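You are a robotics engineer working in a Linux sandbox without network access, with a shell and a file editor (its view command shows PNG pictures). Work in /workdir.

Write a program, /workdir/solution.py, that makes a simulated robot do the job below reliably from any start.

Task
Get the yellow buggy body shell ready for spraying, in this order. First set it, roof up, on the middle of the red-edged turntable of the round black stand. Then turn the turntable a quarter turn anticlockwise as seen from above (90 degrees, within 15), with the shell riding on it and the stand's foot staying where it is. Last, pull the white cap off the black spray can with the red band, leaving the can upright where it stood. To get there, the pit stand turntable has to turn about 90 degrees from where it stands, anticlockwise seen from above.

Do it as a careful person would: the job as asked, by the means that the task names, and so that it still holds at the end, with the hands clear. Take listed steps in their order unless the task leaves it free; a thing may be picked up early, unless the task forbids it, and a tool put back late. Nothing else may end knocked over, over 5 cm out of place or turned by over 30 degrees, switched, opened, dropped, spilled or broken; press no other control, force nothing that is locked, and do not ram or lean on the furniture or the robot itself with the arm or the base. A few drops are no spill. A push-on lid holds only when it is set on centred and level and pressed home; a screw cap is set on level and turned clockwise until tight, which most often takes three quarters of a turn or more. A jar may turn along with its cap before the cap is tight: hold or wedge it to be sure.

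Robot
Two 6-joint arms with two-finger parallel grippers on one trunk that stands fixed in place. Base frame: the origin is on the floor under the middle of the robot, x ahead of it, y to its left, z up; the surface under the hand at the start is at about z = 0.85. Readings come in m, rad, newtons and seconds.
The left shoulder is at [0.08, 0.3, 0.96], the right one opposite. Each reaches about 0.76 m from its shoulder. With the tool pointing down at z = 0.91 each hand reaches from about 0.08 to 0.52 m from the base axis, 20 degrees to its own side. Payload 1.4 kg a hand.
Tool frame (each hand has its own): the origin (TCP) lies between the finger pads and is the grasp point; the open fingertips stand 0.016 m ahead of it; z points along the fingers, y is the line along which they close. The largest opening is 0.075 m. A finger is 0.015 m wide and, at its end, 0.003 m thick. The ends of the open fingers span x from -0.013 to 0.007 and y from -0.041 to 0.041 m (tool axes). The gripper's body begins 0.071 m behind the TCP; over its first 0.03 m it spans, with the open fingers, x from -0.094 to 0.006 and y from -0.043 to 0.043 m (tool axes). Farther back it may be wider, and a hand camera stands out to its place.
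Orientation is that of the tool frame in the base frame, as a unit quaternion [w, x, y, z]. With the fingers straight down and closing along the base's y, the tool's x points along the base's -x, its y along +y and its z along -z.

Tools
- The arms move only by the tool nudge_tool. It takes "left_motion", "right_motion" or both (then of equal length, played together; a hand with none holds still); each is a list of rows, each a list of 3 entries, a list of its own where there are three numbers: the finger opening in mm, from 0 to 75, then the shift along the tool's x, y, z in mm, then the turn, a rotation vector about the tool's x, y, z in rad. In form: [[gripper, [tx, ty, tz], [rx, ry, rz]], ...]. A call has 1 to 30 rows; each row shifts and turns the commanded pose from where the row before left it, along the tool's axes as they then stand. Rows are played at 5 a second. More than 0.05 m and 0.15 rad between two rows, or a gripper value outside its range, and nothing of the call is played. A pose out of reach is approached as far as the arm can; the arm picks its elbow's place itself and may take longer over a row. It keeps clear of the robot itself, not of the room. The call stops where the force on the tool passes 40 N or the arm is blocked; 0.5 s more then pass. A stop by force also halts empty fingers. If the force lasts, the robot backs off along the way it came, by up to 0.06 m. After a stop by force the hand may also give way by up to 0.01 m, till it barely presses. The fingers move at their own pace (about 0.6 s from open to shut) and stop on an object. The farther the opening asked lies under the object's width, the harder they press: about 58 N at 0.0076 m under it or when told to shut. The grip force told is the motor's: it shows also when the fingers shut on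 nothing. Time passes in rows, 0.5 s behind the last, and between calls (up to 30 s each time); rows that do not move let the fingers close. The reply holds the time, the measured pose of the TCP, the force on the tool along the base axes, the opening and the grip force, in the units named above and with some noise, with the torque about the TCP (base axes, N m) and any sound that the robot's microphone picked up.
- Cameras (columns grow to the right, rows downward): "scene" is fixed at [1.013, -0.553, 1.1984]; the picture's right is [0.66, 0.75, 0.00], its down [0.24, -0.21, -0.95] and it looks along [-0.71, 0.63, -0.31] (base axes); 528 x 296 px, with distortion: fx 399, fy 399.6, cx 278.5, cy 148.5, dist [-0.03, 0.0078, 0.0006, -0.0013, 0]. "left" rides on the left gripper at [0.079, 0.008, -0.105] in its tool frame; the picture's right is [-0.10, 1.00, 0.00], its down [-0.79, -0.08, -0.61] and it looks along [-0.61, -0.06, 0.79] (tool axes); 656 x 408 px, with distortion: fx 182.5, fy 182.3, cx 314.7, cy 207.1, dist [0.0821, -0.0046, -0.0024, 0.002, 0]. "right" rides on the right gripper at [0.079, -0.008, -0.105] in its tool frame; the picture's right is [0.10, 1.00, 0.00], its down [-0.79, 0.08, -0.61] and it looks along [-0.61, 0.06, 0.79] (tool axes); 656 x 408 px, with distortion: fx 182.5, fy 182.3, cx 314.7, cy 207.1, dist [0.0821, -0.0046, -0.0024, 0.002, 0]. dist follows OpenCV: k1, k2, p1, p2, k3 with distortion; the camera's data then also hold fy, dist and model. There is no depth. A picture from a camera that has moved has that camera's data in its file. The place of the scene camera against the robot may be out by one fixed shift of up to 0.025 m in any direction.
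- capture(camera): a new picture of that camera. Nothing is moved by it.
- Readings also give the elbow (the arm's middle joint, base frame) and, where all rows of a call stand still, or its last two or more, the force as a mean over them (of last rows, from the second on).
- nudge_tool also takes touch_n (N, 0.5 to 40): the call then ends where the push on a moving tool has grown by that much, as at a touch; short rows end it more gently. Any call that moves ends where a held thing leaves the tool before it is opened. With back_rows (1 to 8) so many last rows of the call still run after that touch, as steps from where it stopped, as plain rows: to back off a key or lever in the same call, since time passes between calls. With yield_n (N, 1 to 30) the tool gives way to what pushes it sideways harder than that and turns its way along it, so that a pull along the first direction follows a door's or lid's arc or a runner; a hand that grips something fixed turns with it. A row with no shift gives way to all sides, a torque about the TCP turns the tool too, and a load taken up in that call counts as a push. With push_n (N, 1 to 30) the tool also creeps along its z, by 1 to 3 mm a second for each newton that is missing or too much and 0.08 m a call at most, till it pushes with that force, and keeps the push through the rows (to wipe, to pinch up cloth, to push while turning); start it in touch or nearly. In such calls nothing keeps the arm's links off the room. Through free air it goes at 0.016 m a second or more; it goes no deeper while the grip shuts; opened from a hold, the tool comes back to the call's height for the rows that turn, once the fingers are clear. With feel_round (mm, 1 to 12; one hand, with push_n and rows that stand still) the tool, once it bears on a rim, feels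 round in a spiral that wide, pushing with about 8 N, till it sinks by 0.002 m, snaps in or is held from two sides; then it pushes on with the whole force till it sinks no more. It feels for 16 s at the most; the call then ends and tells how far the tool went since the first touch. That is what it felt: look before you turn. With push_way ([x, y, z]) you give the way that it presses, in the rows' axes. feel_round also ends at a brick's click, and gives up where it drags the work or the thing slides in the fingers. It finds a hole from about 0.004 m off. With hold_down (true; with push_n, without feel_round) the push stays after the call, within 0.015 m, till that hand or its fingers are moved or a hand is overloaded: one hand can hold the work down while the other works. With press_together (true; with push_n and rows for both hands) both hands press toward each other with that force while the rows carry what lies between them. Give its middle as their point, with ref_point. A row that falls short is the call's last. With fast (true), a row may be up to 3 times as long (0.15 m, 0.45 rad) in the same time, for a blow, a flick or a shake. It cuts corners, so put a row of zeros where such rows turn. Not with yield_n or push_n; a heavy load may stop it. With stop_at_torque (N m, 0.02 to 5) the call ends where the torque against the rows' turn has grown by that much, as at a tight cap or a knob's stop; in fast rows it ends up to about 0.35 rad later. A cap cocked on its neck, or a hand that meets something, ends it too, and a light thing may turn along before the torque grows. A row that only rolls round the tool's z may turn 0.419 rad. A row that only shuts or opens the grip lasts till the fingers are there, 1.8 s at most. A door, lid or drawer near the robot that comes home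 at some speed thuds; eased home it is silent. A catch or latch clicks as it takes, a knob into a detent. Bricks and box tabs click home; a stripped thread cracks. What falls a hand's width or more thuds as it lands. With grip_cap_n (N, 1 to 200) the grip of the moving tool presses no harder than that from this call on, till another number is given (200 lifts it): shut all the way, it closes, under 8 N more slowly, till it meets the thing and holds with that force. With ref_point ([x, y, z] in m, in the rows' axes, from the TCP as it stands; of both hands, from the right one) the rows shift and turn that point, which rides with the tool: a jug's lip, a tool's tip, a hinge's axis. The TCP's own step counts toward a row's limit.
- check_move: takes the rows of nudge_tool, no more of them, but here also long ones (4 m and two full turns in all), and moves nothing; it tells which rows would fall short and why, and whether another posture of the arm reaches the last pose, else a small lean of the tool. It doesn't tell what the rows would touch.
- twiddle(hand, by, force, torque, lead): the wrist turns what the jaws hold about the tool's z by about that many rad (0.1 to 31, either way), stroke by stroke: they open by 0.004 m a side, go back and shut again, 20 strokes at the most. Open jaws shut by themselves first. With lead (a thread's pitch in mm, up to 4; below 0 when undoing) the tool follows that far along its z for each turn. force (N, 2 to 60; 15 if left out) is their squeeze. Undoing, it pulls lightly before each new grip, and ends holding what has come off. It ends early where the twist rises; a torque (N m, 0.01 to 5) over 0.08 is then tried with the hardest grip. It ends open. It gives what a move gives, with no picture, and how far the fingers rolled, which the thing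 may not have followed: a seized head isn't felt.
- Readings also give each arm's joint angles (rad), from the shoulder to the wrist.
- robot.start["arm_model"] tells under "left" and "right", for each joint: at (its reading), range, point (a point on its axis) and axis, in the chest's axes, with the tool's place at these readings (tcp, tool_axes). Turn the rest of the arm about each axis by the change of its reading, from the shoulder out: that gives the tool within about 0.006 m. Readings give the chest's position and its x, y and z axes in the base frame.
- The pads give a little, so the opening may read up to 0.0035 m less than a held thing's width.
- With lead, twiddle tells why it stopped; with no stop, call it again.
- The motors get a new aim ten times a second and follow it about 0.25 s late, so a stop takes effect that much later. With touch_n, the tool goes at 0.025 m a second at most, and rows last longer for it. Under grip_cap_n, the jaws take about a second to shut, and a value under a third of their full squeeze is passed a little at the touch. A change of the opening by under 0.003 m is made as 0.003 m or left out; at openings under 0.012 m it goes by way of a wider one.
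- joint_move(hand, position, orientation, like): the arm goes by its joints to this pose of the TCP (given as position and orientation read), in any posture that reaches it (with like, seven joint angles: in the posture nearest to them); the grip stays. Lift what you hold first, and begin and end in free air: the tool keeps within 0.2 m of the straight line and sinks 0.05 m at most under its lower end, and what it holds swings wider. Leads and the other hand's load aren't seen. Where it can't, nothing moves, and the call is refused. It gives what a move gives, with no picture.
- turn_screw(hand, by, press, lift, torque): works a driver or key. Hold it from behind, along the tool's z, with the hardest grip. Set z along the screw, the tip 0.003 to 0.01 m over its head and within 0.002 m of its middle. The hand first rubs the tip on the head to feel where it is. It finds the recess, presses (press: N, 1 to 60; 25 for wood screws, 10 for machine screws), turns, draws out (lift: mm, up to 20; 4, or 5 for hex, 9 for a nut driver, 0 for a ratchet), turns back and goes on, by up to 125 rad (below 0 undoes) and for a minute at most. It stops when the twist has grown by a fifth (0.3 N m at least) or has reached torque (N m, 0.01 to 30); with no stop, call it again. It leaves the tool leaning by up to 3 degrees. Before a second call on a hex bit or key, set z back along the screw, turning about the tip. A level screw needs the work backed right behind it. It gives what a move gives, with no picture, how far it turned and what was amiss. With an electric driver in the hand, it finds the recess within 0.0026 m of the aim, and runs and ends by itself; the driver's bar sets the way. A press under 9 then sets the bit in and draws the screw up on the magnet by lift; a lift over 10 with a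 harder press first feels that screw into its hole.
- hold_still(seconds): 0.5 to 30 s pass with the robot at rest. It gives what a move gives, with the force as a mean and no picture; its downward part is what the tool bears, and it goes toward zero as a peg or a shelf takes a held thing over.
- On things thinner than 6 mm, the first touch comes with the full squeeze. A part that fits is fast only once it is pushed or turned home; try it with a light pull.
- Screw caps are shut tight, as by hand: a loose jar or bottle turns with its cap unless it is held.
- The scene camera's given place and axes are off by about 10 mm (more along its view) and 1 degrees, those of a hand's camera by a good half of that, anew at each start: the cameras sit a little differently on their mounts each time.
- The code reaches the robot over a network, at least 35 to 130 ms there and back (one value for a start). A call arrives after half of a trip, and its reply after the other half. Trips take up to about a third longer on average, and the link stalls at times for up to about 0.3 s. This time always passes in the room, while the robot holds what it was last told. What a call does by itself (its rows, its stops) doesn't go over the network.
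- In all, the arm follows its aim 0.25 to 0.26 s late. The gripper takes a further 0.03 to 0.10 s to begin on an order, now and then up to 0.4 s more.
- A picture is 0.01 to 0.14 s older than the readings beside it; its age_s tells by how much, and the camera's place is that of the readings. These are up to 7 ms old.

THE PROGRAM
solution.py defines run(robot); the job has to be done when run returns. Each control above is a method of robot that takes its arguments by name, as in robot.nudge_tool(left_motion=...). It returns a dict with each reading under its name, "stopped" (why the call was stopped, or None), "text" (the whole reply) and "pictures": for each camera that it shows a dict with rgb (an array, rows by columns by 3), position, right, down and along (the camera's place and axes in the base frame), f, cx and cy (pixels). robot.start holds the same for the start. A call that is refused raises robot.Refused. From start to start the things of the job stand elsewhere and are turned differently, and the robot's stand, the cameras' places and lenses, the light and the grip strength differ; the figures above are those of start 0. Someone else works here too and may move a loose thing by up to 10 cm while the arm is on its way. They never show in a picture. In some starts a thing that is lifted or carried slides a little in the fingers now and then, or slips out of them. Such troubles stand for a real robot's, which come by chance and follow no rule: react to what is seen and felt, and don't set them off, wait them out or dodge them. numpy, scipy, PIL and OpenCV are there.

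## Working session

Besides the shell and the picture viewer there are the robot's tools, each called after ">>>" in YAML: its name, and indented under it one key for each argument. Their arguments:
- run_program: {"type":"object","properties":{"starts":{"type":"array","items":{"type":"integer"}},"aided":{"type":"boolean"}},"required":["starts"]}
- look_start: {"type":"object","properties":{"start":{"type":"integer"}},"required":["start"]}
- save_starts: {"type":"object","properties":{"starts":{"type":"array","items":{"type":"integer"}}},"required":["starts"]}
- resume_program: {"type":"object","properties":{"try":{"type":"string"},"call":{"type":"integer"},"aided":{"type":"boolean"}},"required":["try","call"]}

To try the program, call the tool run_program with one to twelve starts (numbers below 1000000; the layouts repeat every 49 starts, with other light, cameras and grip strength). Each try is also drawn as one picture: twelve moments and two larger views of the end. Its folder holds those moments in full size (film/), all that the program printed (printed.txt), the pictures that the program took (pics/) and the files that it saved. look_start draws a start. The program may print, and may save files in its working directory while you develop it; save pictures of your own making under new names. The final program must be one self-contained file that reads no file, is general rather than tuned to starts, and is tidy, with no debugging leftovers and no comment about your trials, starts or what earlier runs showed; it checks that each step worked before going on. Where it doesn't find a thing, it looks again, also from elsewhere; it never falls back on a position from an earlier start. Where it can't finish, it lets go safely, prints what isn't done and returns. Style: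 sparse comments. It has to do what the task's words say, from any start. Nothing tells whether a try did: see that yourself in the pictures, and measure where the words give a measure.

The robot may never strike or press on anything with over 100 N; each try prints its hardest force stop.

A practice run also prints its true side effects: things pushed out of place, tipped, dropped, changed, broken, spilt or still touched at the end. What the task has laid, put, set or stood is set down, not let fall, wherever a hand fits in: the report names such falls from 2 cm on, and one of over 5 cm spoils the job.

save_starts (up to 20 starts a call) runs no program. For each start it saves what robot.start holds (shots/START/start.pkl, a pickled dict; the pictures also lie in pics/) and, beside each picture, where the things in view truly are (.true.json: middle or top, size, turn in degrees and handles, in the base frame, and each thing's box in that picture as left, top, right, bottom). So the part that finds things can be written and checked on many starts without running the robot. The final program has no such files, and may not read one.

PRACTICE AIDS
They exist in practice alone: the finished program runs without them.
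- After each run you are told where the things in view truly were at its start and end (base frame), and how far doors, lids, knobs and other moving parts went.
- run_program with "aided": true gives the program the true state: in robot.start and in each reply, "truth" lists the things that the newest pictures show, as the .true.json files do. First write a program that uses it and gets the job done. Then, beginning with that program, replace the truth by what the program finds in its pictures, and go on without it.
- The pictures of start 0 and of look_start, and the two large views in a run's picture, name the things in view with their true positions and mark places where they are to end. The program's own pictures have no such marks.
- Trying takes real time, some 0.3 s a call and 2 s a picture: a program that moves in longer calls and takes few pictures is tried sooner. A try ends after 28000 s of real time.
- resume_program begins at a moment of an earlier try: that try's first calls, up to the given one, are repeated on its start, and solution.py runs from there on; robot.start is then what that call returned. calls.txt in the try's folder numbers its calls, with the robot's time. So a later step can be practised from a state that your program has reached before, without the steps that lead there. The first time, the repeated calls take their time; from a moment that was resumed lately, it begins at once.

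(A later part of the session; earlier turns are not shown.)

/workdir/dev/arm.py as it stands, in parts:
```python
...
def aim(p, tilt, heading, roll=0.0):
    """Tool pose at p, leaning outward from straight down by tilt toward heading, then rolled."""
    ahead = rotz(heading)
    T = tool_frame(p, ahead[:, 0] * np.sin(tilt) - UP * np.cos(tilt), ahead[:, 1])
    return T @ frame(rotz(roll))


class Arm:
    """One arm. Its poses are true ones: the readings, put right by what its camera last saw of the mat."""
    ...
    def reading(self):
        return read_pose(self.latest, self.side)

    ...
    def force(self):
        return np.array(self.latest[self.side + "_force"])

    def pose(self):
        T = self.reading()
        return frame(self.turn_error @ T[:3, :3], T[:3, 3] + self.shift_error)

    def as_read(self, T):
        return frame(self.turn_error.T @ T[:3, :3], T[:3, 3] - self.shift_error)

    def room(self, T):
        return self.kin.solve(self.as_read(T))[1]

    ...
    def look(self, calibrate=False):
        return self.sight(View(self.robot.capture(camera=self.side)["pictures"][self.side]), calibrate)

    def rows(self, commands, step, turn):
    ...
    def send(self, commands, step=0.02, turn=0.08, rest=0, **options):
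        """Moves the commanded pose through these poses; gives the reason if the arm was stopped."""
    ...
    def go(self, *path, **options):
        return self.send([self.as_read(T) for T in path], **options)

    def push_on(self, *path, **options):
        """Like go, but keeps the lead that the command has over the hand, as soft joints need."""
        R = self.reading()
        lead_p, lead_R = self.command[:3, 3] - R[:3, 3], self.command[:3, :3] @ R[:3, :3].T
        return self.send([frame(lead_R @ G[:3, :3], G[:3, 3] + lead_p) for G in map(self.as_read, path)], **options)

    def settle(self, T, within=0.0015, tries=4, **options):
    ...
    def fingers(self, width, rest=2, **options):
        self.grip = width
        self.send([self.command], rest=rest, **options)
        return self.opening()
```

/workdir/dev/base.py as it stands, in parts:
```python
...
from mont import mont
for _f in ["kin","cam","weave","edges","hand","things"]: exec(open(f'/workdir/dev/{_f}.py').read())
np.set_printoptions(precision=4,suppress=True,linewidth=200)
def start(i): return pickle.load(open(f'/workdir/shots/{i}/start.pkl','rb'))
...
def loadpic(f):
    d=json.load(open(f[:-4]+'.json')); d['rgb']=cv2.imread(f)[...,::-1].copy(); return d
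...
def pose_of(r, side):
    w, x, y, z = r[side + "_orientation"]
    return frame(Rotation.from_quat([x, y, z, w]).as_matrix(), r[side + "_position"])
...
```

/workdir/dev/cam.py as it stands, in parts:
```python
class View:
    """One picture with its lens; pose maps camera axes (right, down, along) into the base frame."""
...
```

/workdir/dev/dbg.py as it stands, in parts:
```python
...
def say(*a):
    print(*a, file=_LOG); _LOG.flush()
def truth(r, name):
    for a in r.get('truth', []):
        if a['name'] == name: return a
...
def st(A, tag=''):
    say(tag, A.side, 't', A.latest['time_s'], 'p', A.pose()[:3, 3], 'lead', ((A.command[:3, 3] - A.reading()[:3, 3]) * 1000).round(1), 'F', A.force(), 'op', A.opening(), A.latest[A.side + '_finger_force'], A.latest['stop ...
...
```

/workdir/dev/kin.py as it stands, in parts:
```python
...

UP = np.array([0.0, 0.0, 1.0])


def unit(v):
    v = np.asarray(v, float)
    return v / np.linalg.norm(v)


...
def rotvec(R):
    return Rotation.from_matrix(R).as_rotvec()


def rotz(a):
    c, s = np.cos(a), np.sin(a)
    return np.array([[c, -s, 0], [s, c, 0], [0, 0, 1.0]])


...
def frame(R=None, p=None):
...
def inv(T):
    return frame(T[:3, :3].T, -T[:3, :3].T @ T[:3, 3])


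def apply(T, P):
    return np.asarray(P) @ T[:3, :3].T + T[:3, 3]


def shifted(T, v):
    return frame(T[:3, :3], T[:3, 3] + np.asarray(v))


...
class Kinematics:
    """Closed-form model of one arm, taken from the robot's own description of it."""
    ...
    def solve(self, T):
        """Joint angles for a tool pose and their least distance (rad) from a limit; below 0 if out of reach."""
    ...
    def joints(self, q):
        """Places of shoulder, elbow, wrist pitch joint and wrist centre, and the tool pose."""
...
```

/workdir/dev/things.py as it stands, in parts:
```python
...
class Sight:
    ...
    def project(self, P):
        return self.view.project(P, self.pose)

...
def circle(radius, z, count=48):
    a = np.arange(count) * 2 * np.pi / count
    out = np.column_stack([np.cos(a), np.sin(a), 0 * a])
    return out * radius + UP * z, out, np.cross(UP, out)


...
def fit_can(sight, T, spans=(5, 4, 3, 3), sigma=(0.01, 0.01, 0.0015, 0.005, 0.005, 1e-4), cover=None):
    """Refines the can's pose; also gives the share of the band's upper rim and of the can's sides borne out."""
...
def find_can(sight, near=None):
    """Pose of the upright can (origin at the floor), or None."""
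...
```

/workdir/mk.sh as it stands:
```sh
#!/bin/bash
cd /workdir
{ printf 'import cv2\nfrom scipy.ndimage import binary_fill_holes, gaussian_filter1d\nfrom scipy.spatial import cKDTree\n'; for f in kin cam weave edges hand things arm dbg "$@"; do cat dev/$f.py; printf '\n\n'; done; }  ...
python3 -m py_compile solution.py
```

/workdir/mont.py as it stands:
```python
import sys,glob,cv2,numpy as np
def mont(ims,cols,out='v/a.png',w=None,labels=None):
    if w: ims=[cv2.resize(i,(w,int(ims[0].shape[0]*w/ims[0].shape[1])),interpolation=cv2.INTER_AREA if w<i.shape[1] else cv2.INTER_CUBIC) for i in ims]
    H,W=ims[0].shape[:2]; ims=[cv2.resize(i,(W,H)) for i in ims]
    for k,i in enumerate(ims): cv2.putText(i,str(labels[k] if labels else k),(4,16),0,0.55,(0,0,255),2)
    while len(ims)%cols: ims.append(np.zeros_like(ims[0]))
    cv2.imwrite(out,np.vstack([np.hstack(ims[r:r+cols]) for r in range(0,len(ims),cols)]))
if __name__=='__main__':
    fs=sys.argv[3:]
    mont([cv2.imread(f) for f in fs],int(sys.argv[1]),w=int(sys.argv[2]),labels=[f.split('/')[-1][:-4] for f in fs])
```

View /workdir/v/a.png

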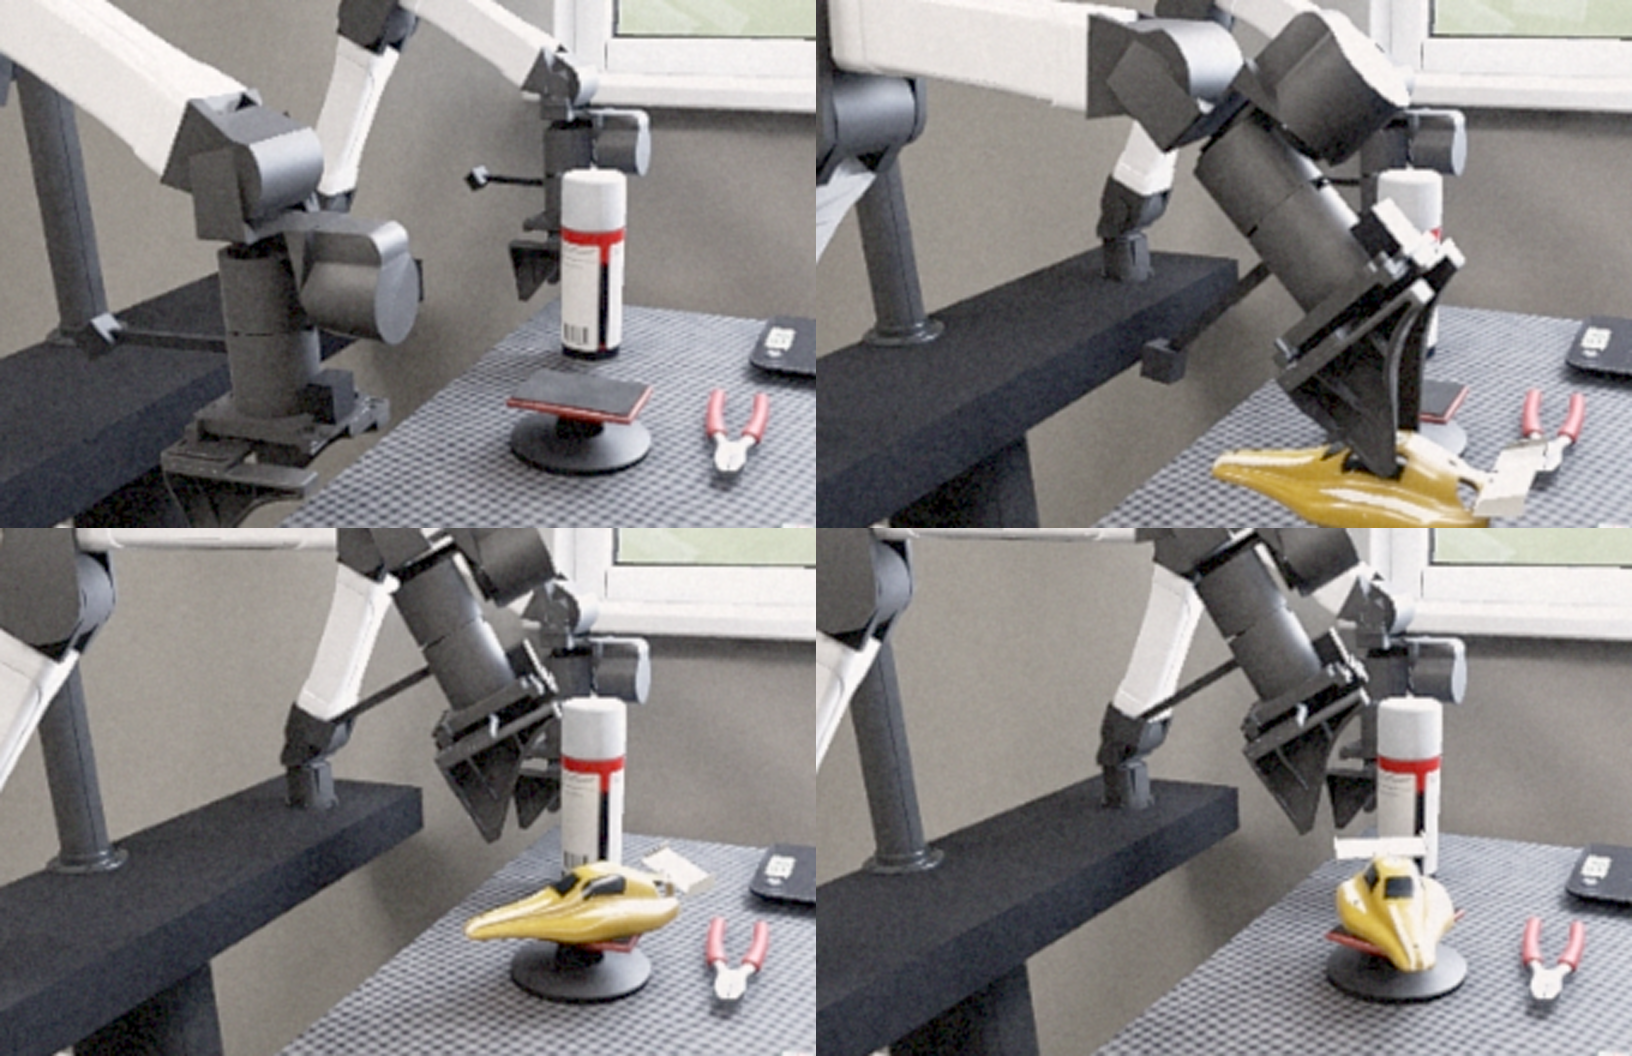

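```bash
cd /workdir; cat >> dev/dbg.py <<'E'
def tc(robot):
    r = robot.capture(camera='scene'); out = []
    for n in ('red spray paint can', 'lid'):
        t = truth(r, n) or {}
        out.append((t.get('centre'), t.get('tilt')))
    return out
E
cat > dev/e7.py <<'E'
def run(robot):
    latest = dict(robot.start)
    L = Arm(robot, 'left', latest); R = Arm(robot, 'right', latest)
    c = np.array(truth(robot.start, 'red spray paint can')['centre']) * [1, 1, 0]
    hL, hR = np.arctan2(c[1] - 0.3, c[0] - 0.06) - 0.45, np.arctan2(c[1] + 0.3, c[0] - 0.06)
    back = lambda G, d: G @ frame(p=[0, 0, -d])
    L.go(shifted(L.pose(), [0, 0, 0.1]))
    G = aim(c + UP * 0.955, 1.4, hL); say('room', L.room(G), L.room(back(G, 0.09)))
    L.go(aim(c - 0.14 * rotz(hL)[:, 0] + UP * 1.02, 0.8, hL)); C = find_can(L.look(True)); say('C', C[:3, 3], c, L.area)
    G = aim(C[:3, 3] * [1, 1, 0] + UP * 0.955, 1.4, hL)
    L.go(back(G, 0.08)); s = L.look(); say(fit_can(s, C), L.area)
    L.settle(back(G, 0.055)); L.look()
    L.push_on(G, step=0.006); L.settle(G); st(L, 'at'); L.look(); say(tc(robot))
    L.fingers(0, rest=4, grip_cap_n=40); st(L, 'shut'); L.look(); say(tc(robot))
    R.go(shifted(R.pose(), [0, 0, 0.1]))
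    R.go(aim(c - 0.14 * rotz(hR)[:, 0] + UP * 1.07, 0.8, hR)); C = find_can(R.look(True)); say('C', C[:3, 3], c, R.area)
    H = aim(C[:3, 3] * [1, 1, 0] + UP * 1.025, 1.15, hR); say('room', R.room(H), R.room(shifted(H, UP * 0.06)))
    R.go(back(H, 0.07)); s = R.look(); say(fit_can(s, C), R.area)
    R.settle(back(H, 0.05)); R.look()
    R.push_on(H, step=0.006); R.settle(H); st(R, 'at'); R.look(); say(tc(robot))
    R.fingers(0, rest=4, grip_cap_n=25); st(R, 'shut'); R.look(); say(tc(robot))
    for k in range(4):
        L.send([shifted(L.command, -UP * 0.01)], step=0.005, rest=2); st(L, 'press')
    say(tc(robot))
    for k in range(12):
        R.send([shifted(R.command, UP * 0.008)], step=0.004, rest=2); st(R, 'pull'); say(L.force(), L.pose()[:3, 3], tc(robot))
        if R.pose()[2, 3] > 1.075 or R.latest['stopped']: break
    R.look(); L.look()
    L.send([shifted(L.command, UP * 0.04)], step=0.01)
    L.fingers(75); L.go(back(G, 0.08), step=0.01)
E
./mk.sh e7
```

```text
(no output)
```

>>> run_program:
  starts: [4]
  aided: true

```text
start 4: the program crashed; ended at 24 s after 20 calls; force stops 0; side effects: paint is still touched; picture: runs/011_start4/film.png
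truly, at the start (base frame, m): buggy body shell middle [0.627, -0.279, 0.872], turned -90.0 degrees; pit stand top top [0.57, -0.05, 0.902], turned -90.0 degrees; pit stand turntable middle [0.57, -0.05, 0.897], turned to -0.0 degrees (shut 0.0, open 360.0); red spray paint can middle [0.511, 0.163, 0.939], turned -139.0 degrees; lid middle [0.511, 0.163, 1.023], turned -139.0 degrees; pit stand middle [0.57, -0.05, 0.871], turned -90.0 degrees; kitchen scale tare button middle [0.704, 0.185, 0.869], slid to -0.0 (shut 0.0, open 0.002); ribbed front wheel middle [0.738, -0.352, 0.877], turned -3.0 degrees; steering knuckle middle [0.738, -0.358, 0.877], turned to -0.0 degrees (shut -25.0, open 25.0); front suspension arm middle [0.736, -0.386, 0.875], turned to -0.1 degrees (shut -2.0, open 11.0); tie rod middle [0.752, -0.381, 0.877], slid to -0.0 (shut -0.007, open 0.007); front suspension arm middle [0.738, -0.463, 0.875], turned to -0.1 degrees (shut -2.0, open 11.0); steering knuckle middle [0.74, -0.49, 0.877], turned to -0.0 degrees (shut -25.0, open 25.0); tie rod middle [0.755, -0.468, 0.877], slid to -0.0 (shut -0.007, open 0.007); ribbed front wheel middle [0.74, -0.5, 0.877], turned 0.0 degrees; kitchen scale middle [0.79, 0.24, 0.859], turned -90.0 degrees
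truly, at the end (base frame, m): buggy body shell middle [0.627, -0.279, 0.872], turned -90.0 degrees; pit stand top top [0.57, -0.05, 0.902], turned -90.0 degrees; pit stand turntable middle [0.57, -0.05, 0.897], turned to -0.0 degrees (shut 0.0, open 360.0); red spray paint can middle [0.511, 0.163, 0.939], turned -139.0 degrees; lid middle [0.511, 0.163, 1.023], turned -139.0 degrees; kitchen scale tare button middle [0.704, 0.185, 0.869], slid to -0.0 (shut 0.0, open 0.002); pit stand middle [0.57, -0.05, 0.871], turned -90.0 degrees; pliers middle [0.688, 0.008, 0.858], turned -84.0 degrees; kitchen scale middle [0.79, 0.24, 0.859], turned -90.0 degrees; servo tester switch middle [0.772, -0.161, 0.868], slid to 0.0 (shut 0.0, open 0.008); servo tester knob middle [0.789, -0.165, 0.872], turned to -0.0 degrees (shut -70.0, open 70.0); servo tester middle [0.79, -0.165, 0.86], turned -90.0 degrees
truly, parts that move: pit stand turntable turns from 0 (shut) to 360 (open) degrees: -0 at the start, -0 to -0 on the way, -0 at the end; kitchen scale tare button slides from 0 (shut) to 2 (open) mm: -0 at the start, -0 to -0 on the way, -0 at the end; steering knuckle turns from -25 (shut) to 25 (open) degrees: -0 at the start, -0 to -0 on the way, -0 at the end; front suspension arm turns from -2 (shut) to 11 (open) degrees: -0.1 at the start, -0.1 to -0.1 on the way, -0.1 at the end; tie rod slides from -7 (shut) to 7 (open) mm: -0 at the start, -0 to -0 on the way, -0 at the end; front suspension arm turns from -2 (shut) to 11 (open) degrees: -0.1 at the start, -0.1 to -0.1 on the way, -0.1 at the end; steering knuckle turns from -25 (shut) to 25 (open) degrees: -0 at the start, -0 to -0 on the way, -0 at the end; servo tester switch slides from 0 (shut) to 8 (open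) mm: 0 at the start, 0 to 0 on the way, 0 at the end
Traceback (most recent call last):
  File "solution.py", line 847, in run
    R.go(aim(c - 0.14 * rotz(hR)[:, 0] + UP * 1.07, 0.8, hR)); C = find_can(R.look(True)); say('C', C[:3, 3], c, R.area)
                                                                                                    ~^^^^^^^
TypeError: 'NoneType' object is not subscriptable
```

```bash
cd /workdir; cut -c1-170 runs/011_start4/log.txt | grep -v '^ *\['; python3 mont.py 3 520 $(ls runs/011_start4/pics/*{left,right}.png | sort | tail -6)
```

```text
room 0.7074749619732552 0.479625374538561
C [ 0.5174  0.1595 -0.0005] [0.511 0.163 0.   ] 0.047398273
(array([[ 1.    ,  0.    ,  0.0006,  0.5124],
at left t 15.6 p [0.5173 0.159  0.954 ] lead [ 2.3 -1.5 -0.1] F [-3.1  0.2  0.3] op 0.0749 0.0  
shut left t 17.7 p [0.5173 0.1578 0.9537] lead [ 2.3 -0.3  0.2] F [-3.   0.6  0.4] op 0.0648 34.9  
```

View /workdir/v/a.png

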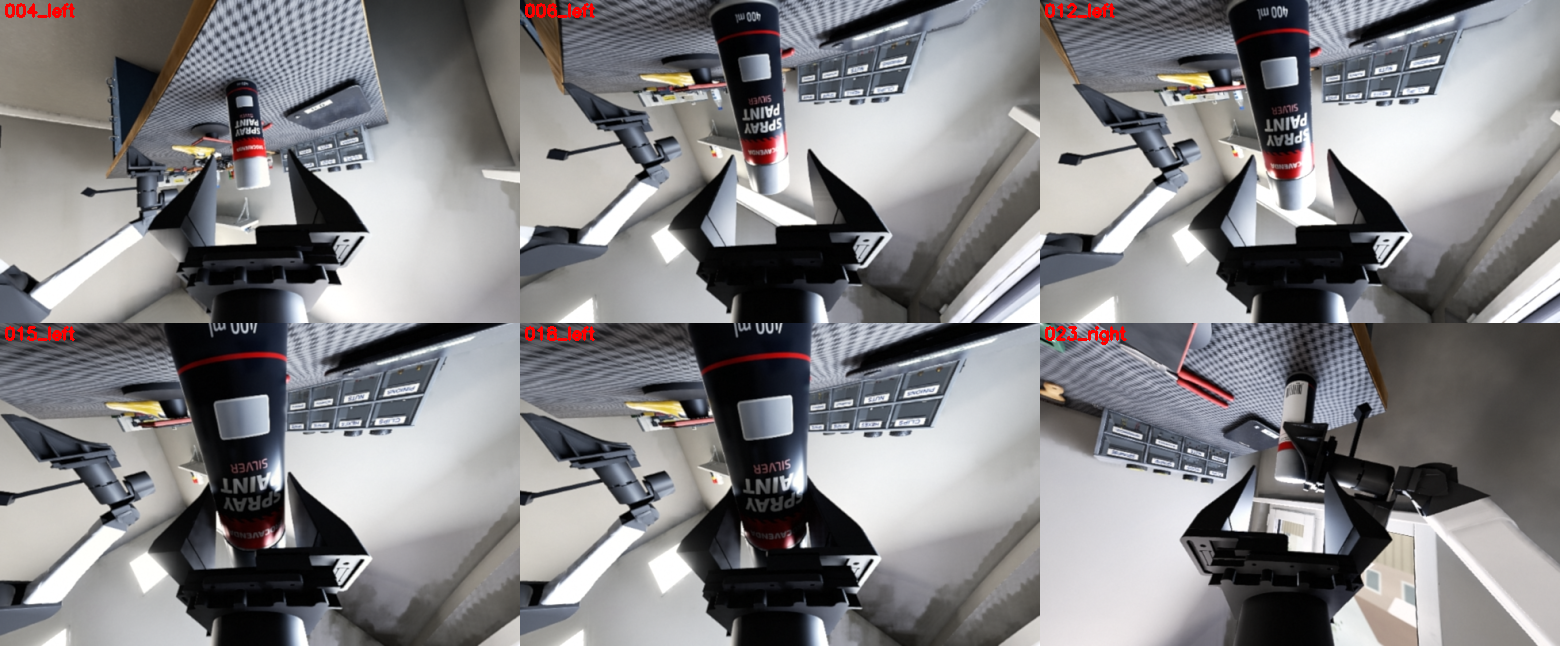

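```bash
cd /workdir; cat > dev/body.py <<'E'
def strung(a, b, gap):
    a, b = np.array(a, float), np.array(b, float)
    return a + (b - a) * np.linspace(0, 1, int(np.ceil(np.linalg.norm((b - a)[:3]) / gap)) + 1)[:, None]


def beads(*corners, gap=6):
    """Balls (x, y, z, radius, given in mm) along a line through these corners."""
    return np.vstack([strung(a, b, gap) for a, b in zip(corners, corners[1:])]) / 1000


FINGER_BALLS = np.vstack([
    beads((-6, 1, 12, 1), (0, 1, 16, 1), (5, 1, 15, 1), (3, 4, -11, 4), gap=4),
    beads((3, 4, -11, 4), (0, 16, -50, 7)), beads((0, 3, -11, 3), (2, 4, -52, 4), gap=10),
    beads((-6, 1, 12, 1), (-37, 3, -23, 3), gap=4), beads((-37, 3, -23, 3), (-58, 4, -42, 4), (-88, 5, -53, 5)),
    beads((-14, 5, -14, 5), (-26, 10, -48, 11), gap=10)])
BODY_BALLS = np.vstack([beads((-2, y, -69, 10), (-84, y, -69, 10), gap=14) for y in (-38, -13, 13, 38)]
                       + [beads((-44, 0, -95, 31), (-44, 0, -175, 31), gap=20), beads((-82, -12, -88, 14), (-82, 12, -88, 14), gap=12),
                          beads((-15, 0, -124, 6), (80, 0, -117, 9), gap=12), beads((84, -8, -112, 15), (84, 8, -112, 15), gap=16)])


def hand_balls(T, opening):
    finger = FINGER_BALLS + [0, opening / 2, 0, 0]
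    balls = np.vstack([finger, finger * [1, -1, 1, 1], BODY_BALLS])
    return np.column_stack([apply(T, balls[:, :3]), balls[:, 3]])


def arm_balls(joints):
    shoulder, elbow, pitch, wrist = joints
    motor = wrist + 0.065 * unit(wrist - pitch)
    return np.vstack([strung([*elbow, 0.04], [*pitch, 0.04], 0.04), strung([*pitch, 0.04], [*motor, 0.04], 0.03)])
E
cat > dev/t23.py <<'E'
exec(open('/workdir/dev/base.py').read()); exec(open('/workdir/dev/body.py').read())
def draw(v,B,pose=None,z=3):
    im=cv2.resize((255*(v.rgb[...,::-1]/255.)**0.6).astype(np.uint8),None,fx=z,fy=z,interpolation=cv2.INTER_CUBIC)
    pose=v.pose if pose is None else pose
    px=(v.project(B[:,:3],pose)+.5)*z; d=apply(inv(pose),B[:,:3])[:,2]
    m=np.zeros(im.shape[:2],np.uint8)
    for p,r in zip(px,B[:,3]/d*v.f[0]*z): cv2.circle(m,(int(p[0]),int(p[1])),int(max(r,1)),255,-1)
    im[cv2.morphologyEx(m,cv2.MORPH_GRADIENT,np.ones((2,2)))>0]=(0,255,0)
    lo=np.maximum(px.min(0)-60,0).astype(int); hi=(px.max(0)+60).astype(int)
    return cv2.resize(im[lo[1]:hi[1],lo[0]:hi[0]],(800,640))
s=start(4); ch=frame(np.array(s['chest axes']).T,s['chest position'])
K={k:Kinematics(s['arm_model'][k],ch) for k in ('left','right')}
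def balls(r,side):
    T=pose_of(r,side); return np.vstack([hand_balls(T,r[side+'_opening']),arm_balls(K[side].joints(r[side+'_joint angles'])[0])[5:]])
rec=pickle.load(open('/workdir/runs/011_start4/rec.pkl','rb')); r=rec[-1][3]
a=draw(View(loadpic('/workdir/runs/011_start4/pics/023_right.png')),balls(r,'left'),z=5)
rec=pickle.load(open('/workdir/runs/010_start4/rec.pkl','rb'))
r=[x[3] for x in rec if abs(x[3]['time_s']-22.2)<0.1][0]
b=draw(View(loadpic('/workdir/runs/010_start4/pics/019_scene.png')),balls(r,'right'),z=4)
cv2.imwrite('v/a.png',np.hstack([a,b]))
E
python3 dev/t23.py
```

```text
(no output)
```

View /workdir/v/a.png

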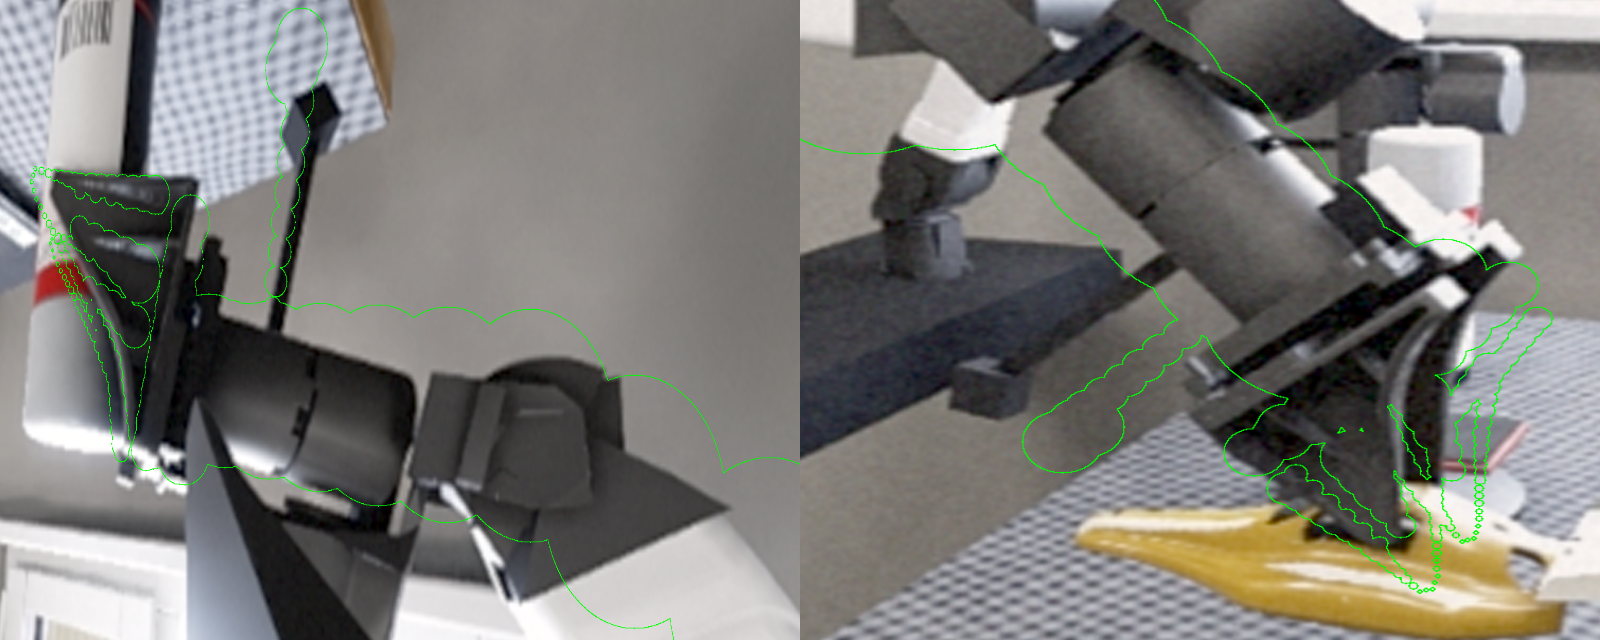

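```bash
cd /workdir; cat > dev/t24.py <<'E'
exec(open('/workdir/dev/base.py').read()); exec(open('/workdir/dev/body.py').read())
src=open('/workdir/dev/arm.py').read(); exec(src)
from scipy.spatial.distance import cdist
s=start(4); ch=frame(np.array(s['chest axes']).T,s['chest position'])
K={k:Kinematics(s['arm_model'][k],ch) for k in ('left','right')}
def gap(A,B): return (cdist(A[:,:3],B[:,:3])-A[:,3:]-B[:,3]).min()
def cyl(B,c,r,z0,z1):
    a=np.hypot(*(B[:,:2]-c[:2]).T)-r; b=np.maximum(B[:,2]-z1,z0-B[:,2])
    return (np.hypot(np.maximum(a,0),np.maximum(b,0))+np.minimum(np.maximum(a,b),0)-B[:,3]).min()
c=np.zeros(3)
print('rows: angle between; best clearance for tiltR')
for tl,zl in [(90,.965),(85,.955),(80,.945),(75,.935),(70,.925)]:
    GL=aim(c+UP*zl,np.radians(tl),0); BL=hand_balls(GL,0.065)
    print('left',tl,zl,'table',(BL[:,2]-BL[:,3]).min().round(3)-.85,'can',round(cyl(BL[2*len(FINGER_BALLS):],c,.033,.85,1.1),3))
    for ang in (50,60,70,80,90,100,110,120,135):
        out=[]
        for tr_ in (30,45,60,75,90):
            GR=aim(c+UP*1.032,np.radians(tr_),np.radians(ang))
            out.append(min(gap(BL,hand_balls(GR@frame(p=[0,0,-d]),0.075)) for d in (0,0.02,0.04)))
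        print('   ',ang,(np.array(out)*1000).round())
for side,z,tilts in (('left',.945,(80,)),('right',1.032,(45,60,75,90))):
  for t in tilts:
    print(side,t)
    for off in (0,20,40,55,70):
        ok=[r for r in np.arange(.25,.85,.005) if K[side].solve(aim(K[side].base*[1,1,0]+[r,0,z],np.radians(t),np.radians(off)))[1]>0.0]
        print('  off',off,ok and (round(ok[0],3),round(ok[-1],3)))
E
python3 dev/t24.py
```

```text
rows: angle between; best clearance for tiltR
left 90 0.965 table 0.016000000000000014 can 0.027
    50 [  6.   0.  -5. -14. -14.]
    60 [  6.   3.  -9. -16. -17.]
    70 [  9.   0.  -6. -13. -12.]
    80 [  6.   3.  -6.  -8. -10.]
    90 [  8.   0. -10.  -9.  -7.]
    100 [ 5. -1. -2. -4. -6.]
    110 [5. 5. 4. 2. 0.]
    120 [9. 9. 8. 7. 6.]
    135 [7. 9. 9. 9. 9.]
left 85 0.955 table 0.016000000000000014 can 0.02
    50 [  4.  -3.  -8. -16. -11.]
    60 [  2.  -1.  -7. -12. -14.]
    70 [  4.  -2.  -9. -12. -12.]
    80 [  2.  -2.  -4. -16. -15.]
    90 [ 2.  2. -6. -7. -6.]
    100 [ 6. -2. -8. -7. -8.]
    110 [ 2. -1. -1. -2. -3.]
    120 [4. 4. 4. 3. 2.]
    135 [6. 7. 7. 7. 7.]
left 80 0.945 table 0.017000000000000015 can 0.012
    50 [  1.  -4. -10. -16. -12.]
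    60 [ -2.  -5.  -6. -16. -11.]
    70 [ -1.  -1.  -8. -12. -11.]
    80 [ -0.  -5.  -9. -12. -11.]
    90 [ -3.  -4.  -4. -13.  -9.]
    100 [ 0.  1. -4. -7. -7.]
    110 [ 2. -2. -6. -8. -8.]
    120 [-0. -2. -2. -2. -3.]
    135 [4. 3. 3. 3. 3.]
left 75 0.935 table 0.018000000000000016 can 0.004
    50 [ -2.  -5.  -9. -15. -14.]
    60 [ -7.  -9. -10. -14. -14.]
    70 [ -7.  -7.  -6. -12. -10.]
    80 [ -2.  -4.  -8. -11. -10.]
    90 [ -6.  -8. -10. -10. -10.]
    100 [ -7.  -8.  -7.  -9. -10.]
    110 [-3. -3. -3. -6. -6.]
    120 [-4. -5. -4. -8. -7.]
    135 [-2. -3. -3. -3. -4.]
left 70 0.925 table 0.019000000000000017 can -0.005
    50 [ -2.  -3.  -7. -13. -16.]
    60 [ -8.  -8.  -8. -14. -17.]
    70 [-10. -10. -10. -13. -16.]
    80 [ -6.  -6.  -8. -11. -12.]
    90 [-8. -9. -9. -8. -9.]
    100 [ -8.  -8.  -9. -10. -12.]
    110 [-10. -10. -10. -11. -12.]
    120 [ -6.  -6.  -8.  -9. -10.]
    135 [-5. -6. -6. -7. -7.]
left 80
  off 0 (np.float64(0.3), np.float64(0.75))
  off 20 (np.float64(0.27), np.float64(0.74))
  off 40 (np.float64(0.25), np.float64(0.705))
  off 55 (np.float64(0.25), np.float64(0.665))
  off 70 (np.float64(0.365), np.float64(0.575))
right 45
  off 0 (np.float64(0.25), np.float64(0.59))
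  off 20 (np.float64(0.25), np.float64(0.58))
  off 40 (np.float64(0.25), np.float64(0.55))
  off 55 (np.float64(0.25), np.float64(0.515))
  off 70 (np.float64(0.25), np.float64(0.455))
right 60
  off 0 (np.float64(0.25), np.float64(0.66))
  off 20 (np.float64(0.25), np.float64(0.645))
  off 40 (np.float64(0.25), np.float64(0.61))
  off 55 (np.float64(0.25), np.float64(0.56))
  off 70 (np.float64(0.275), np.float64(0.49))
right 75
  off 0 (np.float64(0.25), np.float64(0.715))
  off 20 (np.float64(0.25), np.float64(0.705))
  off 40 (np.float64(0.25), np.float64(0.665))
  off 55 (np.float64(0.25), np.float64(0.62))
  off 70 (np.float64(0.36), np.float64(0.52))
right 90
  off 0 (np.float64(0.25), np.float64(0.755))
  off 20 (np.float64(0.25), np.float64(0.74))
  off 40 (np.float64(0.25), np.float64(0.705))
  off 55 (np.float64(0.31), np.float64(0.67))
  off 70 (np.float64(0.54), np.float64(0.625))
```

```bash
cd /workdir; sed -i 's/edges hand things/edges hand body things/' mk.sh; sed -i 's/"edges","hand","things"/"edges","hand","body","things"/' dev/base.py; cat > dev/e8.py <<'E'
def run(robot):
    latest = dict(robot.start)
    R = Arm(robot, 'right', latest)
    R.go(shifted(R.pose(), [0, 0, 0.07])); R.fingers(0)
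    for p, tilt, head in [([0.45, -0.42], 0.3, 0), ([0.55, -0.42], 0.6, 0), ([0.5, -0.42], 0.5, -0.9)]:
        G = aim([*p, 0.868], tilt, head)
        R.go(shifted(G, UP * 0.06)); R.look(); R.go(G, step=0.01); st(R, 'touch')
        for k in range(6):
            R.send([shifted(R.command, -UP * 0.01)], step=0.005, rest=2); st(R, 'press')
            if R.force()[2] > 25: break
        C = R.command
        for y in (0.008, -0.008):
            R.send([shifted(C, [0, y, 0])], step=0.005, rest=2); st(R, 'side')
        R.go(shifted(G, UP * 0.06), step=0.01)
E
./mk.sh e8
```

```text
(no output)
```

>>> run_program:
  starts: [2]

```text
start 2: the program ran to its end; ended at 59 s after 38 calls; force stops 0; side effects: none; picture: runs/012_start2/film.png
truly, at the start (base frame, m): buggy body shell middle [0.538, -0.158, 0.872], turned -94.0 degrees; pit stand top top [0.52, 0.0, 0.902], turned -90.0 degrees; pit stand turntable middle [0.52, 0.0, 0.897], turned to -0.0 degrees (shut 0.0, open 360.0); red spray paint can middle [0.468, 0.209, 0.939], turned -73.0 degrees; lid middle [0.468, 0.209, 1.023], turned -73.0 degrees; ribbed front wheel middle [0.688, -0.302, 0.877], turned -3.0 degrees; front suspension arm middle [0.686, -0.336, 0.875], turned to -0.1 degrees (shut -2.0, open 11.0); pit stand middle [0.52, 0.0, 0.871], turned -90.0 degrees; ribbed front wheel middle [0.69, -0.45, 0.877], turned 0.0 degrees; kitchen scale tare button middle [0.654, 0.235, 0.869], slid to -0.0 (shut 0.0, open 0.002); servo lead middle [0.763, -0.334, 0.872]; servo tester switch middle [0.722, -0.111, 0.868], slid to 0.0 (shut 0.0, open 0.008); servo tester knob middle [0.739, -0.115, 0.872], turned to -0.0 degrees (shut -70.0, open 70.0); servo tester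 middle [0.74, -0.115, 0.86], turned -90.0 degrees; pliers middle [0.638, 0.058, 0.858], turned -84.0 degrees; battery strap middle [0.795, -0.371, 0.885], turned to -0.0 degrees (shut 0.0, open 115.0)
truly, at the end (base frame, m): buggy body shell middle [0.538, -0.158, 0.872], turned -94.0 degrees; pit stand top top [0.52, 0.0, 0.902], turned -90.0 degrees; pit stand turntable middle [0.52, 0.0, 0.897], turned to -0.0 degrees (shut 0.0, open 360.0); red spray paint can middle [0.468, 0.209, 0.939], turned -73.0 degrees; front suspension arm middle [0.688, -0.413, 0.875], turned to -0.1 degrees (shut -2.0, open 11.0); steering knuckle middle [0.69, -0.44, 0.877], turned to -0.0 degrees (shut -25.0, open 25.0); ribbed front wheel middle [0.69, -0.45, 0.877], turned 0.0 degrees; front suspension arm middle [0.686, -0.336, 0.875], turned to -0.1 degrees (shut -2.0, open 11.0); tie rod middle [0.705, -0.418, 0.877], slid to -0.0 (shut -0.007, open 0.007); steering rack middle [0.702, -0.374, 0.87], slid to -0.0 (shut -0.007, open 0.007); steering knuckle middle [0.688, -0.308, 0.877], turned to -0.0 degrees (shut -25.0, open 25.0); tie rod middle [0.702, -0.331, 0.877], slid to -0.0 (shut -0.007, open 0.007); ribbed front wheel middle [0.688, -0.302, 0.877], turned -3.0 degrees; lid middle [0.468, 0.209, 1.023], turned -73.0 degrees; servo lead middle [0.763, -0.334, 0.872]; battery strap middle [0.795, -0.371, 0.885], turned to -0.0 degrees (shut 0.0, open 115.0)
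truly, parts that move: pit stand turntable turns from 0 (shut) to 360 (open) degrees: -0 at the start, -0 to -0 on the way, -0 at the end; front suspension arm turns from -2 (shut) to 11 (open) degrees: -0.1 at the start, -0.1 to -0.1 on the way, -0.1 at the end; kitchen scale tare button slides from 0 (shut) to 2 (open) mm: -0 at the start, -0 to -0 on the way, -0 at the end; servo tester switch slides from 0 (shut) to 8 (open) mm: 0 at the start, 0 to 0 on the way, 0 at the end; servo tester knob turns from -70 (shut) to 70 (open) degrees: -0 at the start, -0 to -0 on the way, -0 at the end; battery strap turns from 0 (shut) to 115 (open) degrees: -0 at the start, -0 to -0 on the way, -0 at the end; rear suspension arm turns from -2 (shut) to 11 (open) degrees: -0 at the start, -0 to -0 on the way, -0 at the end; rear suspension arm turns from -2 (shut) to 11 (open) degrees: -0 at the start, -0 to -0 on the way, -0 at the end
```

```bash
cd /workdir; cat > dev/t21.py <<'E'
exec(open('/workdir/dev/base.py').read())
s=start(2)
K=Kinematics(s['arm_model']['right'],frame(np.array(s['chest axes']).T,s['chest position']))
rec=pickle.load(open(sys.argv[1]+'/rec.pkl','rb'))
def jac(q):
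    T=K.joints(q)[1]; J=[]
    for i in (0,1,3,4,5,6):
        d=np.zeros(7); d[i]=1e-5; U=K.joints(q+d)[1]
        J.append(np.r_[U[:3,3]-T[:3,3],rotvec(U[:3,:3]@T[:3,:3].T)]/1e-5)
    return np.array(J).T
A=[];B=[]
for side,c,c2,r in rec:
    if r['stopped']: print(r['stopped']); continue
    T=pose_of(r,side); q=K.solve(T)[0]; qc=K.solve(c)[0]
    tau=jac(q).T@np.r_[r[side+'_force'],r[side+'_torque']]
    A.append(np.delete(qc-q,2)); B.append(tau)
    print(T[:3,3].round(3),r[side+'_force'],r[side+'_torque'],(A[-1]*1000).round(),tau.round(1))
A=np.array(A);B=np.array(B)
for j in range(6):
    p=np.polyfit(A[:,j],B[:,j],1); print(j,p,'lead range',A[:,j].min().round(4),A[:,j].max().round(4),'res',np.std(B[:,j]-np.polyval(p,A[:,j])).round(3))
E
python3 dev/t21.py runs/012_start2
```

```text
[ 0.396 -0.298  0.948] [0.1, 0.1, -3.0] [-0.01, -0.05, 0.04] [ -2. -11. -13.   6.  -0.   0.] [ 0.1  0.9  0.5 -0.2 -0.  -0. ]
[ 0.397 -0.299  0.949] [4.9, 1.0, 0.6] [-0.01, 0.02, -0.05] [  1.  -7. -14.  10.  -0.   1.] [ 0.3 -0.2 -1.3 -1.1 -0.2  0.1]
[ 0.451 -0.42   0.932] [-2.8, 2.3, 0.3] [-0.06, 0.0, -0.09] [-2.  5.  6. -5. -5. -8.] [ 0.5 -0.   0.8  0.8 -0.1  0.2]
[ 0.451 -0.42   0.875] [0.4, -1.0, 2.1] [0.02, 0.07, 0.01] [ 1.  9.  8. -9.  4.  1.] [-0.3 -0.8 -0.7 -0.2  0.1 -0. ]
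[ 0.452 -0.421  0.867] [1.5, -1.5, 5.3] [0.01, -0.02, -0.03] [  2.  10.  18. -18.   4.  -0.] [-0.4 -2.3 -2.1 -0.6  0.2 -0. ]
[ 0.452 -0.42   0.867] [2.3, -1.7, 9.5] [0.07, 0.15, 0.03] [  1.  24.  38. -52.   4.   1.] [-0.4 -3.8 -3.3 -0.8  0.1 -0.1]
[ 0.452 -0.421  0.867] [0.3, -1.9, 14.8] [0.09, 0.14, 0.05] [  2.  47.  44. -73.   5.  -1.] [-0.7 -5.7 -4.1 -0.6  0.2 -0.1]
[ 0.452 -0.421  0.866] [-2.6, 0.0, 19.1] [0.07, 0.18, 0.05] [  2.  72.  44. -87.   4.   1.] [-0.3 -7.  -4.2  0.1  0.1 -0. ]
[ 0.452 -0.421  0.865] [-4.3, 0.5, 23.5] [0.1, 0.22, 0.09] [   2.   88.   60. -119.    4.    1.] [-0.2 -8.5 -4.8  0.4  0.1 -0.1]
[ 0.452 -0.421  0.864] [-6.7, 2.3, 26.7] [0.1, 0.25, 0.11] [   2.  113.   62. -137.    5.    0.] [ 0.2 -9.5 -4.7  0.9 -0.1  0. ]
[ 0.453 -0.419  0.864] [-6.4, 1.0, 26.9] [0.17, 0.27, 0.11] [  11.  111.   64. -132.   -8.    7.] [-0.3 -9.6 -5.   0.7  0.1 -0.1]
[ 0.452 -0.423  0.863] [-10.0, 4.1, 25.9] [0.04, 0.1, -0.08] [  -6.  117.   50. -132.   12.  -23.] [ 0.3 -9.  -3.4  1.7 -0.2  0.3]
[ 0.448 -0.42   0.921] [-0.7, -0.6, -2.6] [0.07, -0.04, 0.0] [  5. -16.  -9.   6.  10.  -3.] [-0.3  1.   0.8  0.2  0.1 -0. ]
[ 0.546 -0.42   0.93 ] [-7.8, 1.5, -1.9] [-0.02, 0.07, -0.02] [ -1.  13. -14.  -4.  -8.   2.] [-0.2  1.2  2.8  2.   0.1  0.1]
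[ 0.552 -0.422  0.877] [-1.2, -0.3, 2.8] [-0.03, 0.11, 0.0] [ 2.  8. 10. -5. -1.  6.] [-0.3 -1.2 -0.5  0.   0.1 -0. ]
[ 0.552 -0.422  0.869] [0.5, -1.4, 3.6] [-0.04, 0.02, 0.02] [  2.  12.  10. -10.  -1.   6.] [-0.6 -1.8 -1.5 -0.5  0.2 -0.1]
[ 0.552 -0.422  0.868] [1.1, -0.7, 9.2] [-0.01, 0.13, 0.05] [  2.  26.  27. -40.  -1.   6.] [-0.2 -4.5 -3.4 -1.1 -0.  -0.1]
[ 0.552 -0.422  0.867] [-1.6, -0.4, 12.4] [0.0, 0.21, 0.04] [  2.  48.  28. -54.  -3.   6.] [-0.4 -5.7 -3.6 -0.8  0.  -0.1]
[ 0.552 -0.422  0.867] [-6.4, -0.3, 15.2] [-0.01, 0.17, 0.09] [  2.  67.  36. -77.  -2.   5.] [-0.8 -6.7 -3.1 -0.1  0.1 -0.1]
[ 0.552 -0.422  0.866] [-8.0, 0.3, 19.6] [0.01, 0.29, 0.07] [  3.  87.  39. -95.   0.   5.] [-0.8 -8.5 -3.9 -0.1  0.1 -0.1]
[ 0.552 -0.422  0.865] [-10.3, 1.3, 22.9] [0.02, 0.28, 0.05] [   2.  107.   45. -118.   -1.    7.] [-0.6 -9.9 -4.3  0.1 -0.  -0. ]
[ 0.552 -0.421  0.865] [-11.8, -0.6, 22.6] [0.12, 0.25, 0.11] [  17.  109.   39. -103.    2.    5.] [-1.6 -9.7 -3.9  0.2  0.2 -0.1]
[ 0.551 -0.424  0.865] [-17.3, 4.5, 21.6] [-0.02, 0.09, -0.01] [  -1.  116.   25. -101.   17.  -20.] [ 0.1 -8.7 -1.6  1.6 -0.4  0.2]
[ 0.549 -0.42   0.919] [2.2, -0.1, -1.7] [0.02, -0.06, -0.02] [  4. -18.  -9.   9.   9.  -5.] [ 0.2  0.7 -0.  -0.4 -0.1  0. ]
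[ 0.5   -0.419  0.926] [-0.4, -1.0, -1.5] [0.1, -0.04, 0.08] [ -1.  -3. -11.  10.   2.   5.] [-0.4  0.6  0.5  0.1  0.  -0.1]
[ 0.501 -0.42   0.877] [0.1, -0.4, 2.5] [0.02, 0.08, 0.03] [ 1. 16. -2.  4.  6. 10.] [-0.1 -1.  -0.7 -0.1  0.1 -0.1]
[ 0.502 -0.42   0.868] [-4.6, -0.4, 0.9] [0.08, -0.05, 0.08] [-0. 15.  5. -3.  2.  5.] [-0.7 -0.   1.1  0.9  0.2 -0.2]
[ 0.502 -0.421  0.868] [-2.9, 1.0, 7.3] [0.11, 0.15, 0.03] [  1.  28.  24. -35.   3.   6.] [ 0.1 -2.7 -1.1  0.4  0.1 -0.1]
[ 0.502 -0.421  0.867] [-0.6, 0.4, 12.6] [0.13, 0.15, 0.0] [ -1.  45.  35. -59.  -7.   7.] [ 0.1 -5.3 -3.4 -0.5  0.2 -0. ]
[ 0.502 -0.422  0.867] [-1.0, 2.4, 16.2] [0.15, 0.15, -0.04] [ -3.  63.  45. -84. -15.   5.] [ 0.9 -6.8 -4.3 -0.6  0.   0. ]
[ 0.502 -0.422  0.866] [-4.1, 2.9, 20.9] [0.14, 0.22, -0.07] [ -7.  88.  43. -95. -24.   8.] [ 0.7 -8.5 -4.7 -0.2  0.3 -0.1]
[ 0.502 -0.422  0.865] [-7.0, 4.8, 24.3] [0.18, 0.18, -0.04] [  -8.  107.   50. -118.  -27.    8.] [ 1.2 -9.7 -4.7  0.3  0.2 -0.1]
[ 0.502 -0.42   0.865] [-6.6, 2.1, 22.7] [0.19, 0.25, 0.01] [  -3.  103.   50. -108.  -48.   23.] [ 0.1 -9.  -4.4  0.2  0.6 -0.2]
[ 0.502 -0.422  0.865] [-11.4, 7.0, 22.7] [0.01, 0.01, -0.09] [ -26.  112.   40. -116.  -34.   13.] [ 1.6 -8.7 -2.9  1.3  0.2 -0.1]
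[ 0.498 -0.421  0.923] [-2.0, 0.3, -3.0] [-0.04, -0.03, 0.03] [ -1. -18.  -2.  -2.  -9.   5.] [-0.1  1.3  1.4  0.6 -0.  -0.1]
0 [-76.0244  -0.0887] lead range -0.0264 0.0168 res 0.355
1 [-84.0619  -0.4723] lead range -0.018 0.1169 res 0.965
2 [-83.6029  -0.135 ] lead range -0.0138 0.0644 res 0.851
3 [-4.2533 -0.1035] lead range -0.1371 0.0103 res 0.727
4 [-8.3669  0.0491] lead range -0.0483 0.0172 res 0.126
5 [-10.2434  -0.0096] lead range -0.0227 0.023 res 0.056
```

```bash
cd /workdir; python3 - <<'E'
s=open('dev/kin.py').read()
s=s.replace('''UP = np.array([0.0, 0.0, 1.0])
''','''UP = np.array([0.0, 0.0, 1.0])
STIFFNESS = np.array([80, 80, np.inf, 80, 10, 10, 10])
''')
s+='''
    def bearing(self, T, force):
        """The pose to command so that the soft joints rest at T and exert this force there."""
        q = self.solve(T)[0]
        lever = np.array([self.joints(q + e * 1e-5)[1][:3, 3] - self.joints(q)[1][:3, 3] for e in np.eye(7)]) / 1e-5
        return self.joints(q + lever @ force / STIFFNESS)[1] @ inv(self.joints(q)[1]) @ T
'''
open('dev/kin.py','w').write(s)
E
cat > dev/e7.py <<'E'
def run(robot):
    latest = dict(robot.start)
    L = Arm(robot, 'left', latest); R = Arm(robot, 'right', latest)
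    c = np.array(truth(robot.start, 'red spray paint can')['centre']) * [1, 1, 0]
    hL, hR = np.arctan2(c[1] - 0.3, c[0] - 0.06) - 0.95, np.arctan2(c[1] + 0.3, c[0] - 0.06) + 0.1
    back = lambda G, d: G @ frame(p=[0, 0, -d])
    L.go(shifted(L.pose(), [0, 0, 0.1]))
    L.go(aim(c - 0.14 * rotz(hL)[:, 0] + UP * 1.02, 0.8, hL)); C = find_can(L.look(True)); say('C', C[:3, 3], c, L.area)
    G = aim(C[:3, 3] * [1, 1, 0] + UP * 0.962, 1.55, hL); say('room', L.room(G), L.room(back(G, 0.09)))
    R.go(shifted(R.pose(), [0, 0, 0.1]))
    R.go(aim(c - 0.14 * rotz(hR)[:, 0] + UP * 1.07, 0.8, hR)); D = find_can(R.look(True)); say('D', D[:3, 3], c, R.area)
    H = aim(D[:3, 3] * [1, 1, 0] + UP * 1.03, 1.15, hR); say('room', R.room(H), R.room(shifted(H, UP * 0.06)))
    L.go(back(G, 0.08)); s = L.look(); say(fit_can(s, C)[0][:3, 3], L.area)
    R.go(back(H, 0.08)); s = R.look(); say(fit_can(s, D)[0][:3, 3], R.area)
    L.settle(back(G, 0.055)); L.look()
    L.push_on(back(G, 0.003), step=0.006); L.settle(back(G, 0.003)); st(L, 'at'); L.look(); say(tc(robot))
    L.fingers(0, rest=4, grip_cap_n=40); st(L, 'shut'); say(tc(robot))
    R.settle(back(H, 0.05)); R.look()
    say(robot.check_move(right_motion=R.rows([R.as_read(H)], 0.01, 0.1))['text'][:600])
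    R.push_on(H, step=0.006); R.settle(H); st(R, 'at'); R.look(); say(tc(robot))
    R.fingers(0, rest=4, grip_cap_n=25); st(R, 'shut'); R.look(); say(tc(robot))
    TL, TR = L.reading(), R.reading()
    for f in (5, 10):
        L.send([L.kin.bearing(TL, -UP * f)], step=0.01, rest=2); st(L, f'press {f}'); say(rotvec(L.reading()[:3, :3] @ TL[:3, :3].T))
    say(tc(robot))
    for f in range(2, 26, 2):
        if f > 10: L.send([L.kin.bearing(TL, -UP * f)], step=0.01)
        R.send([R.kin.bearing(TR, UP * f)], step=0.008, rest=2); st(R, f'pull {f}'); say(L.force(), L.pose()[:3, 3], tc(robot))
        if R.pose()[2, 3] > 1.075 or R.latest['stopped']: break
    say(R.latest['text'][-300:])
    R.look(); L.look()
    L.send([TL], step=0.01)
    L.fingers(75); L.go(back(G, 0.08), step=0.01)
E
./mk.sh e7
```

```text
(no output)
```

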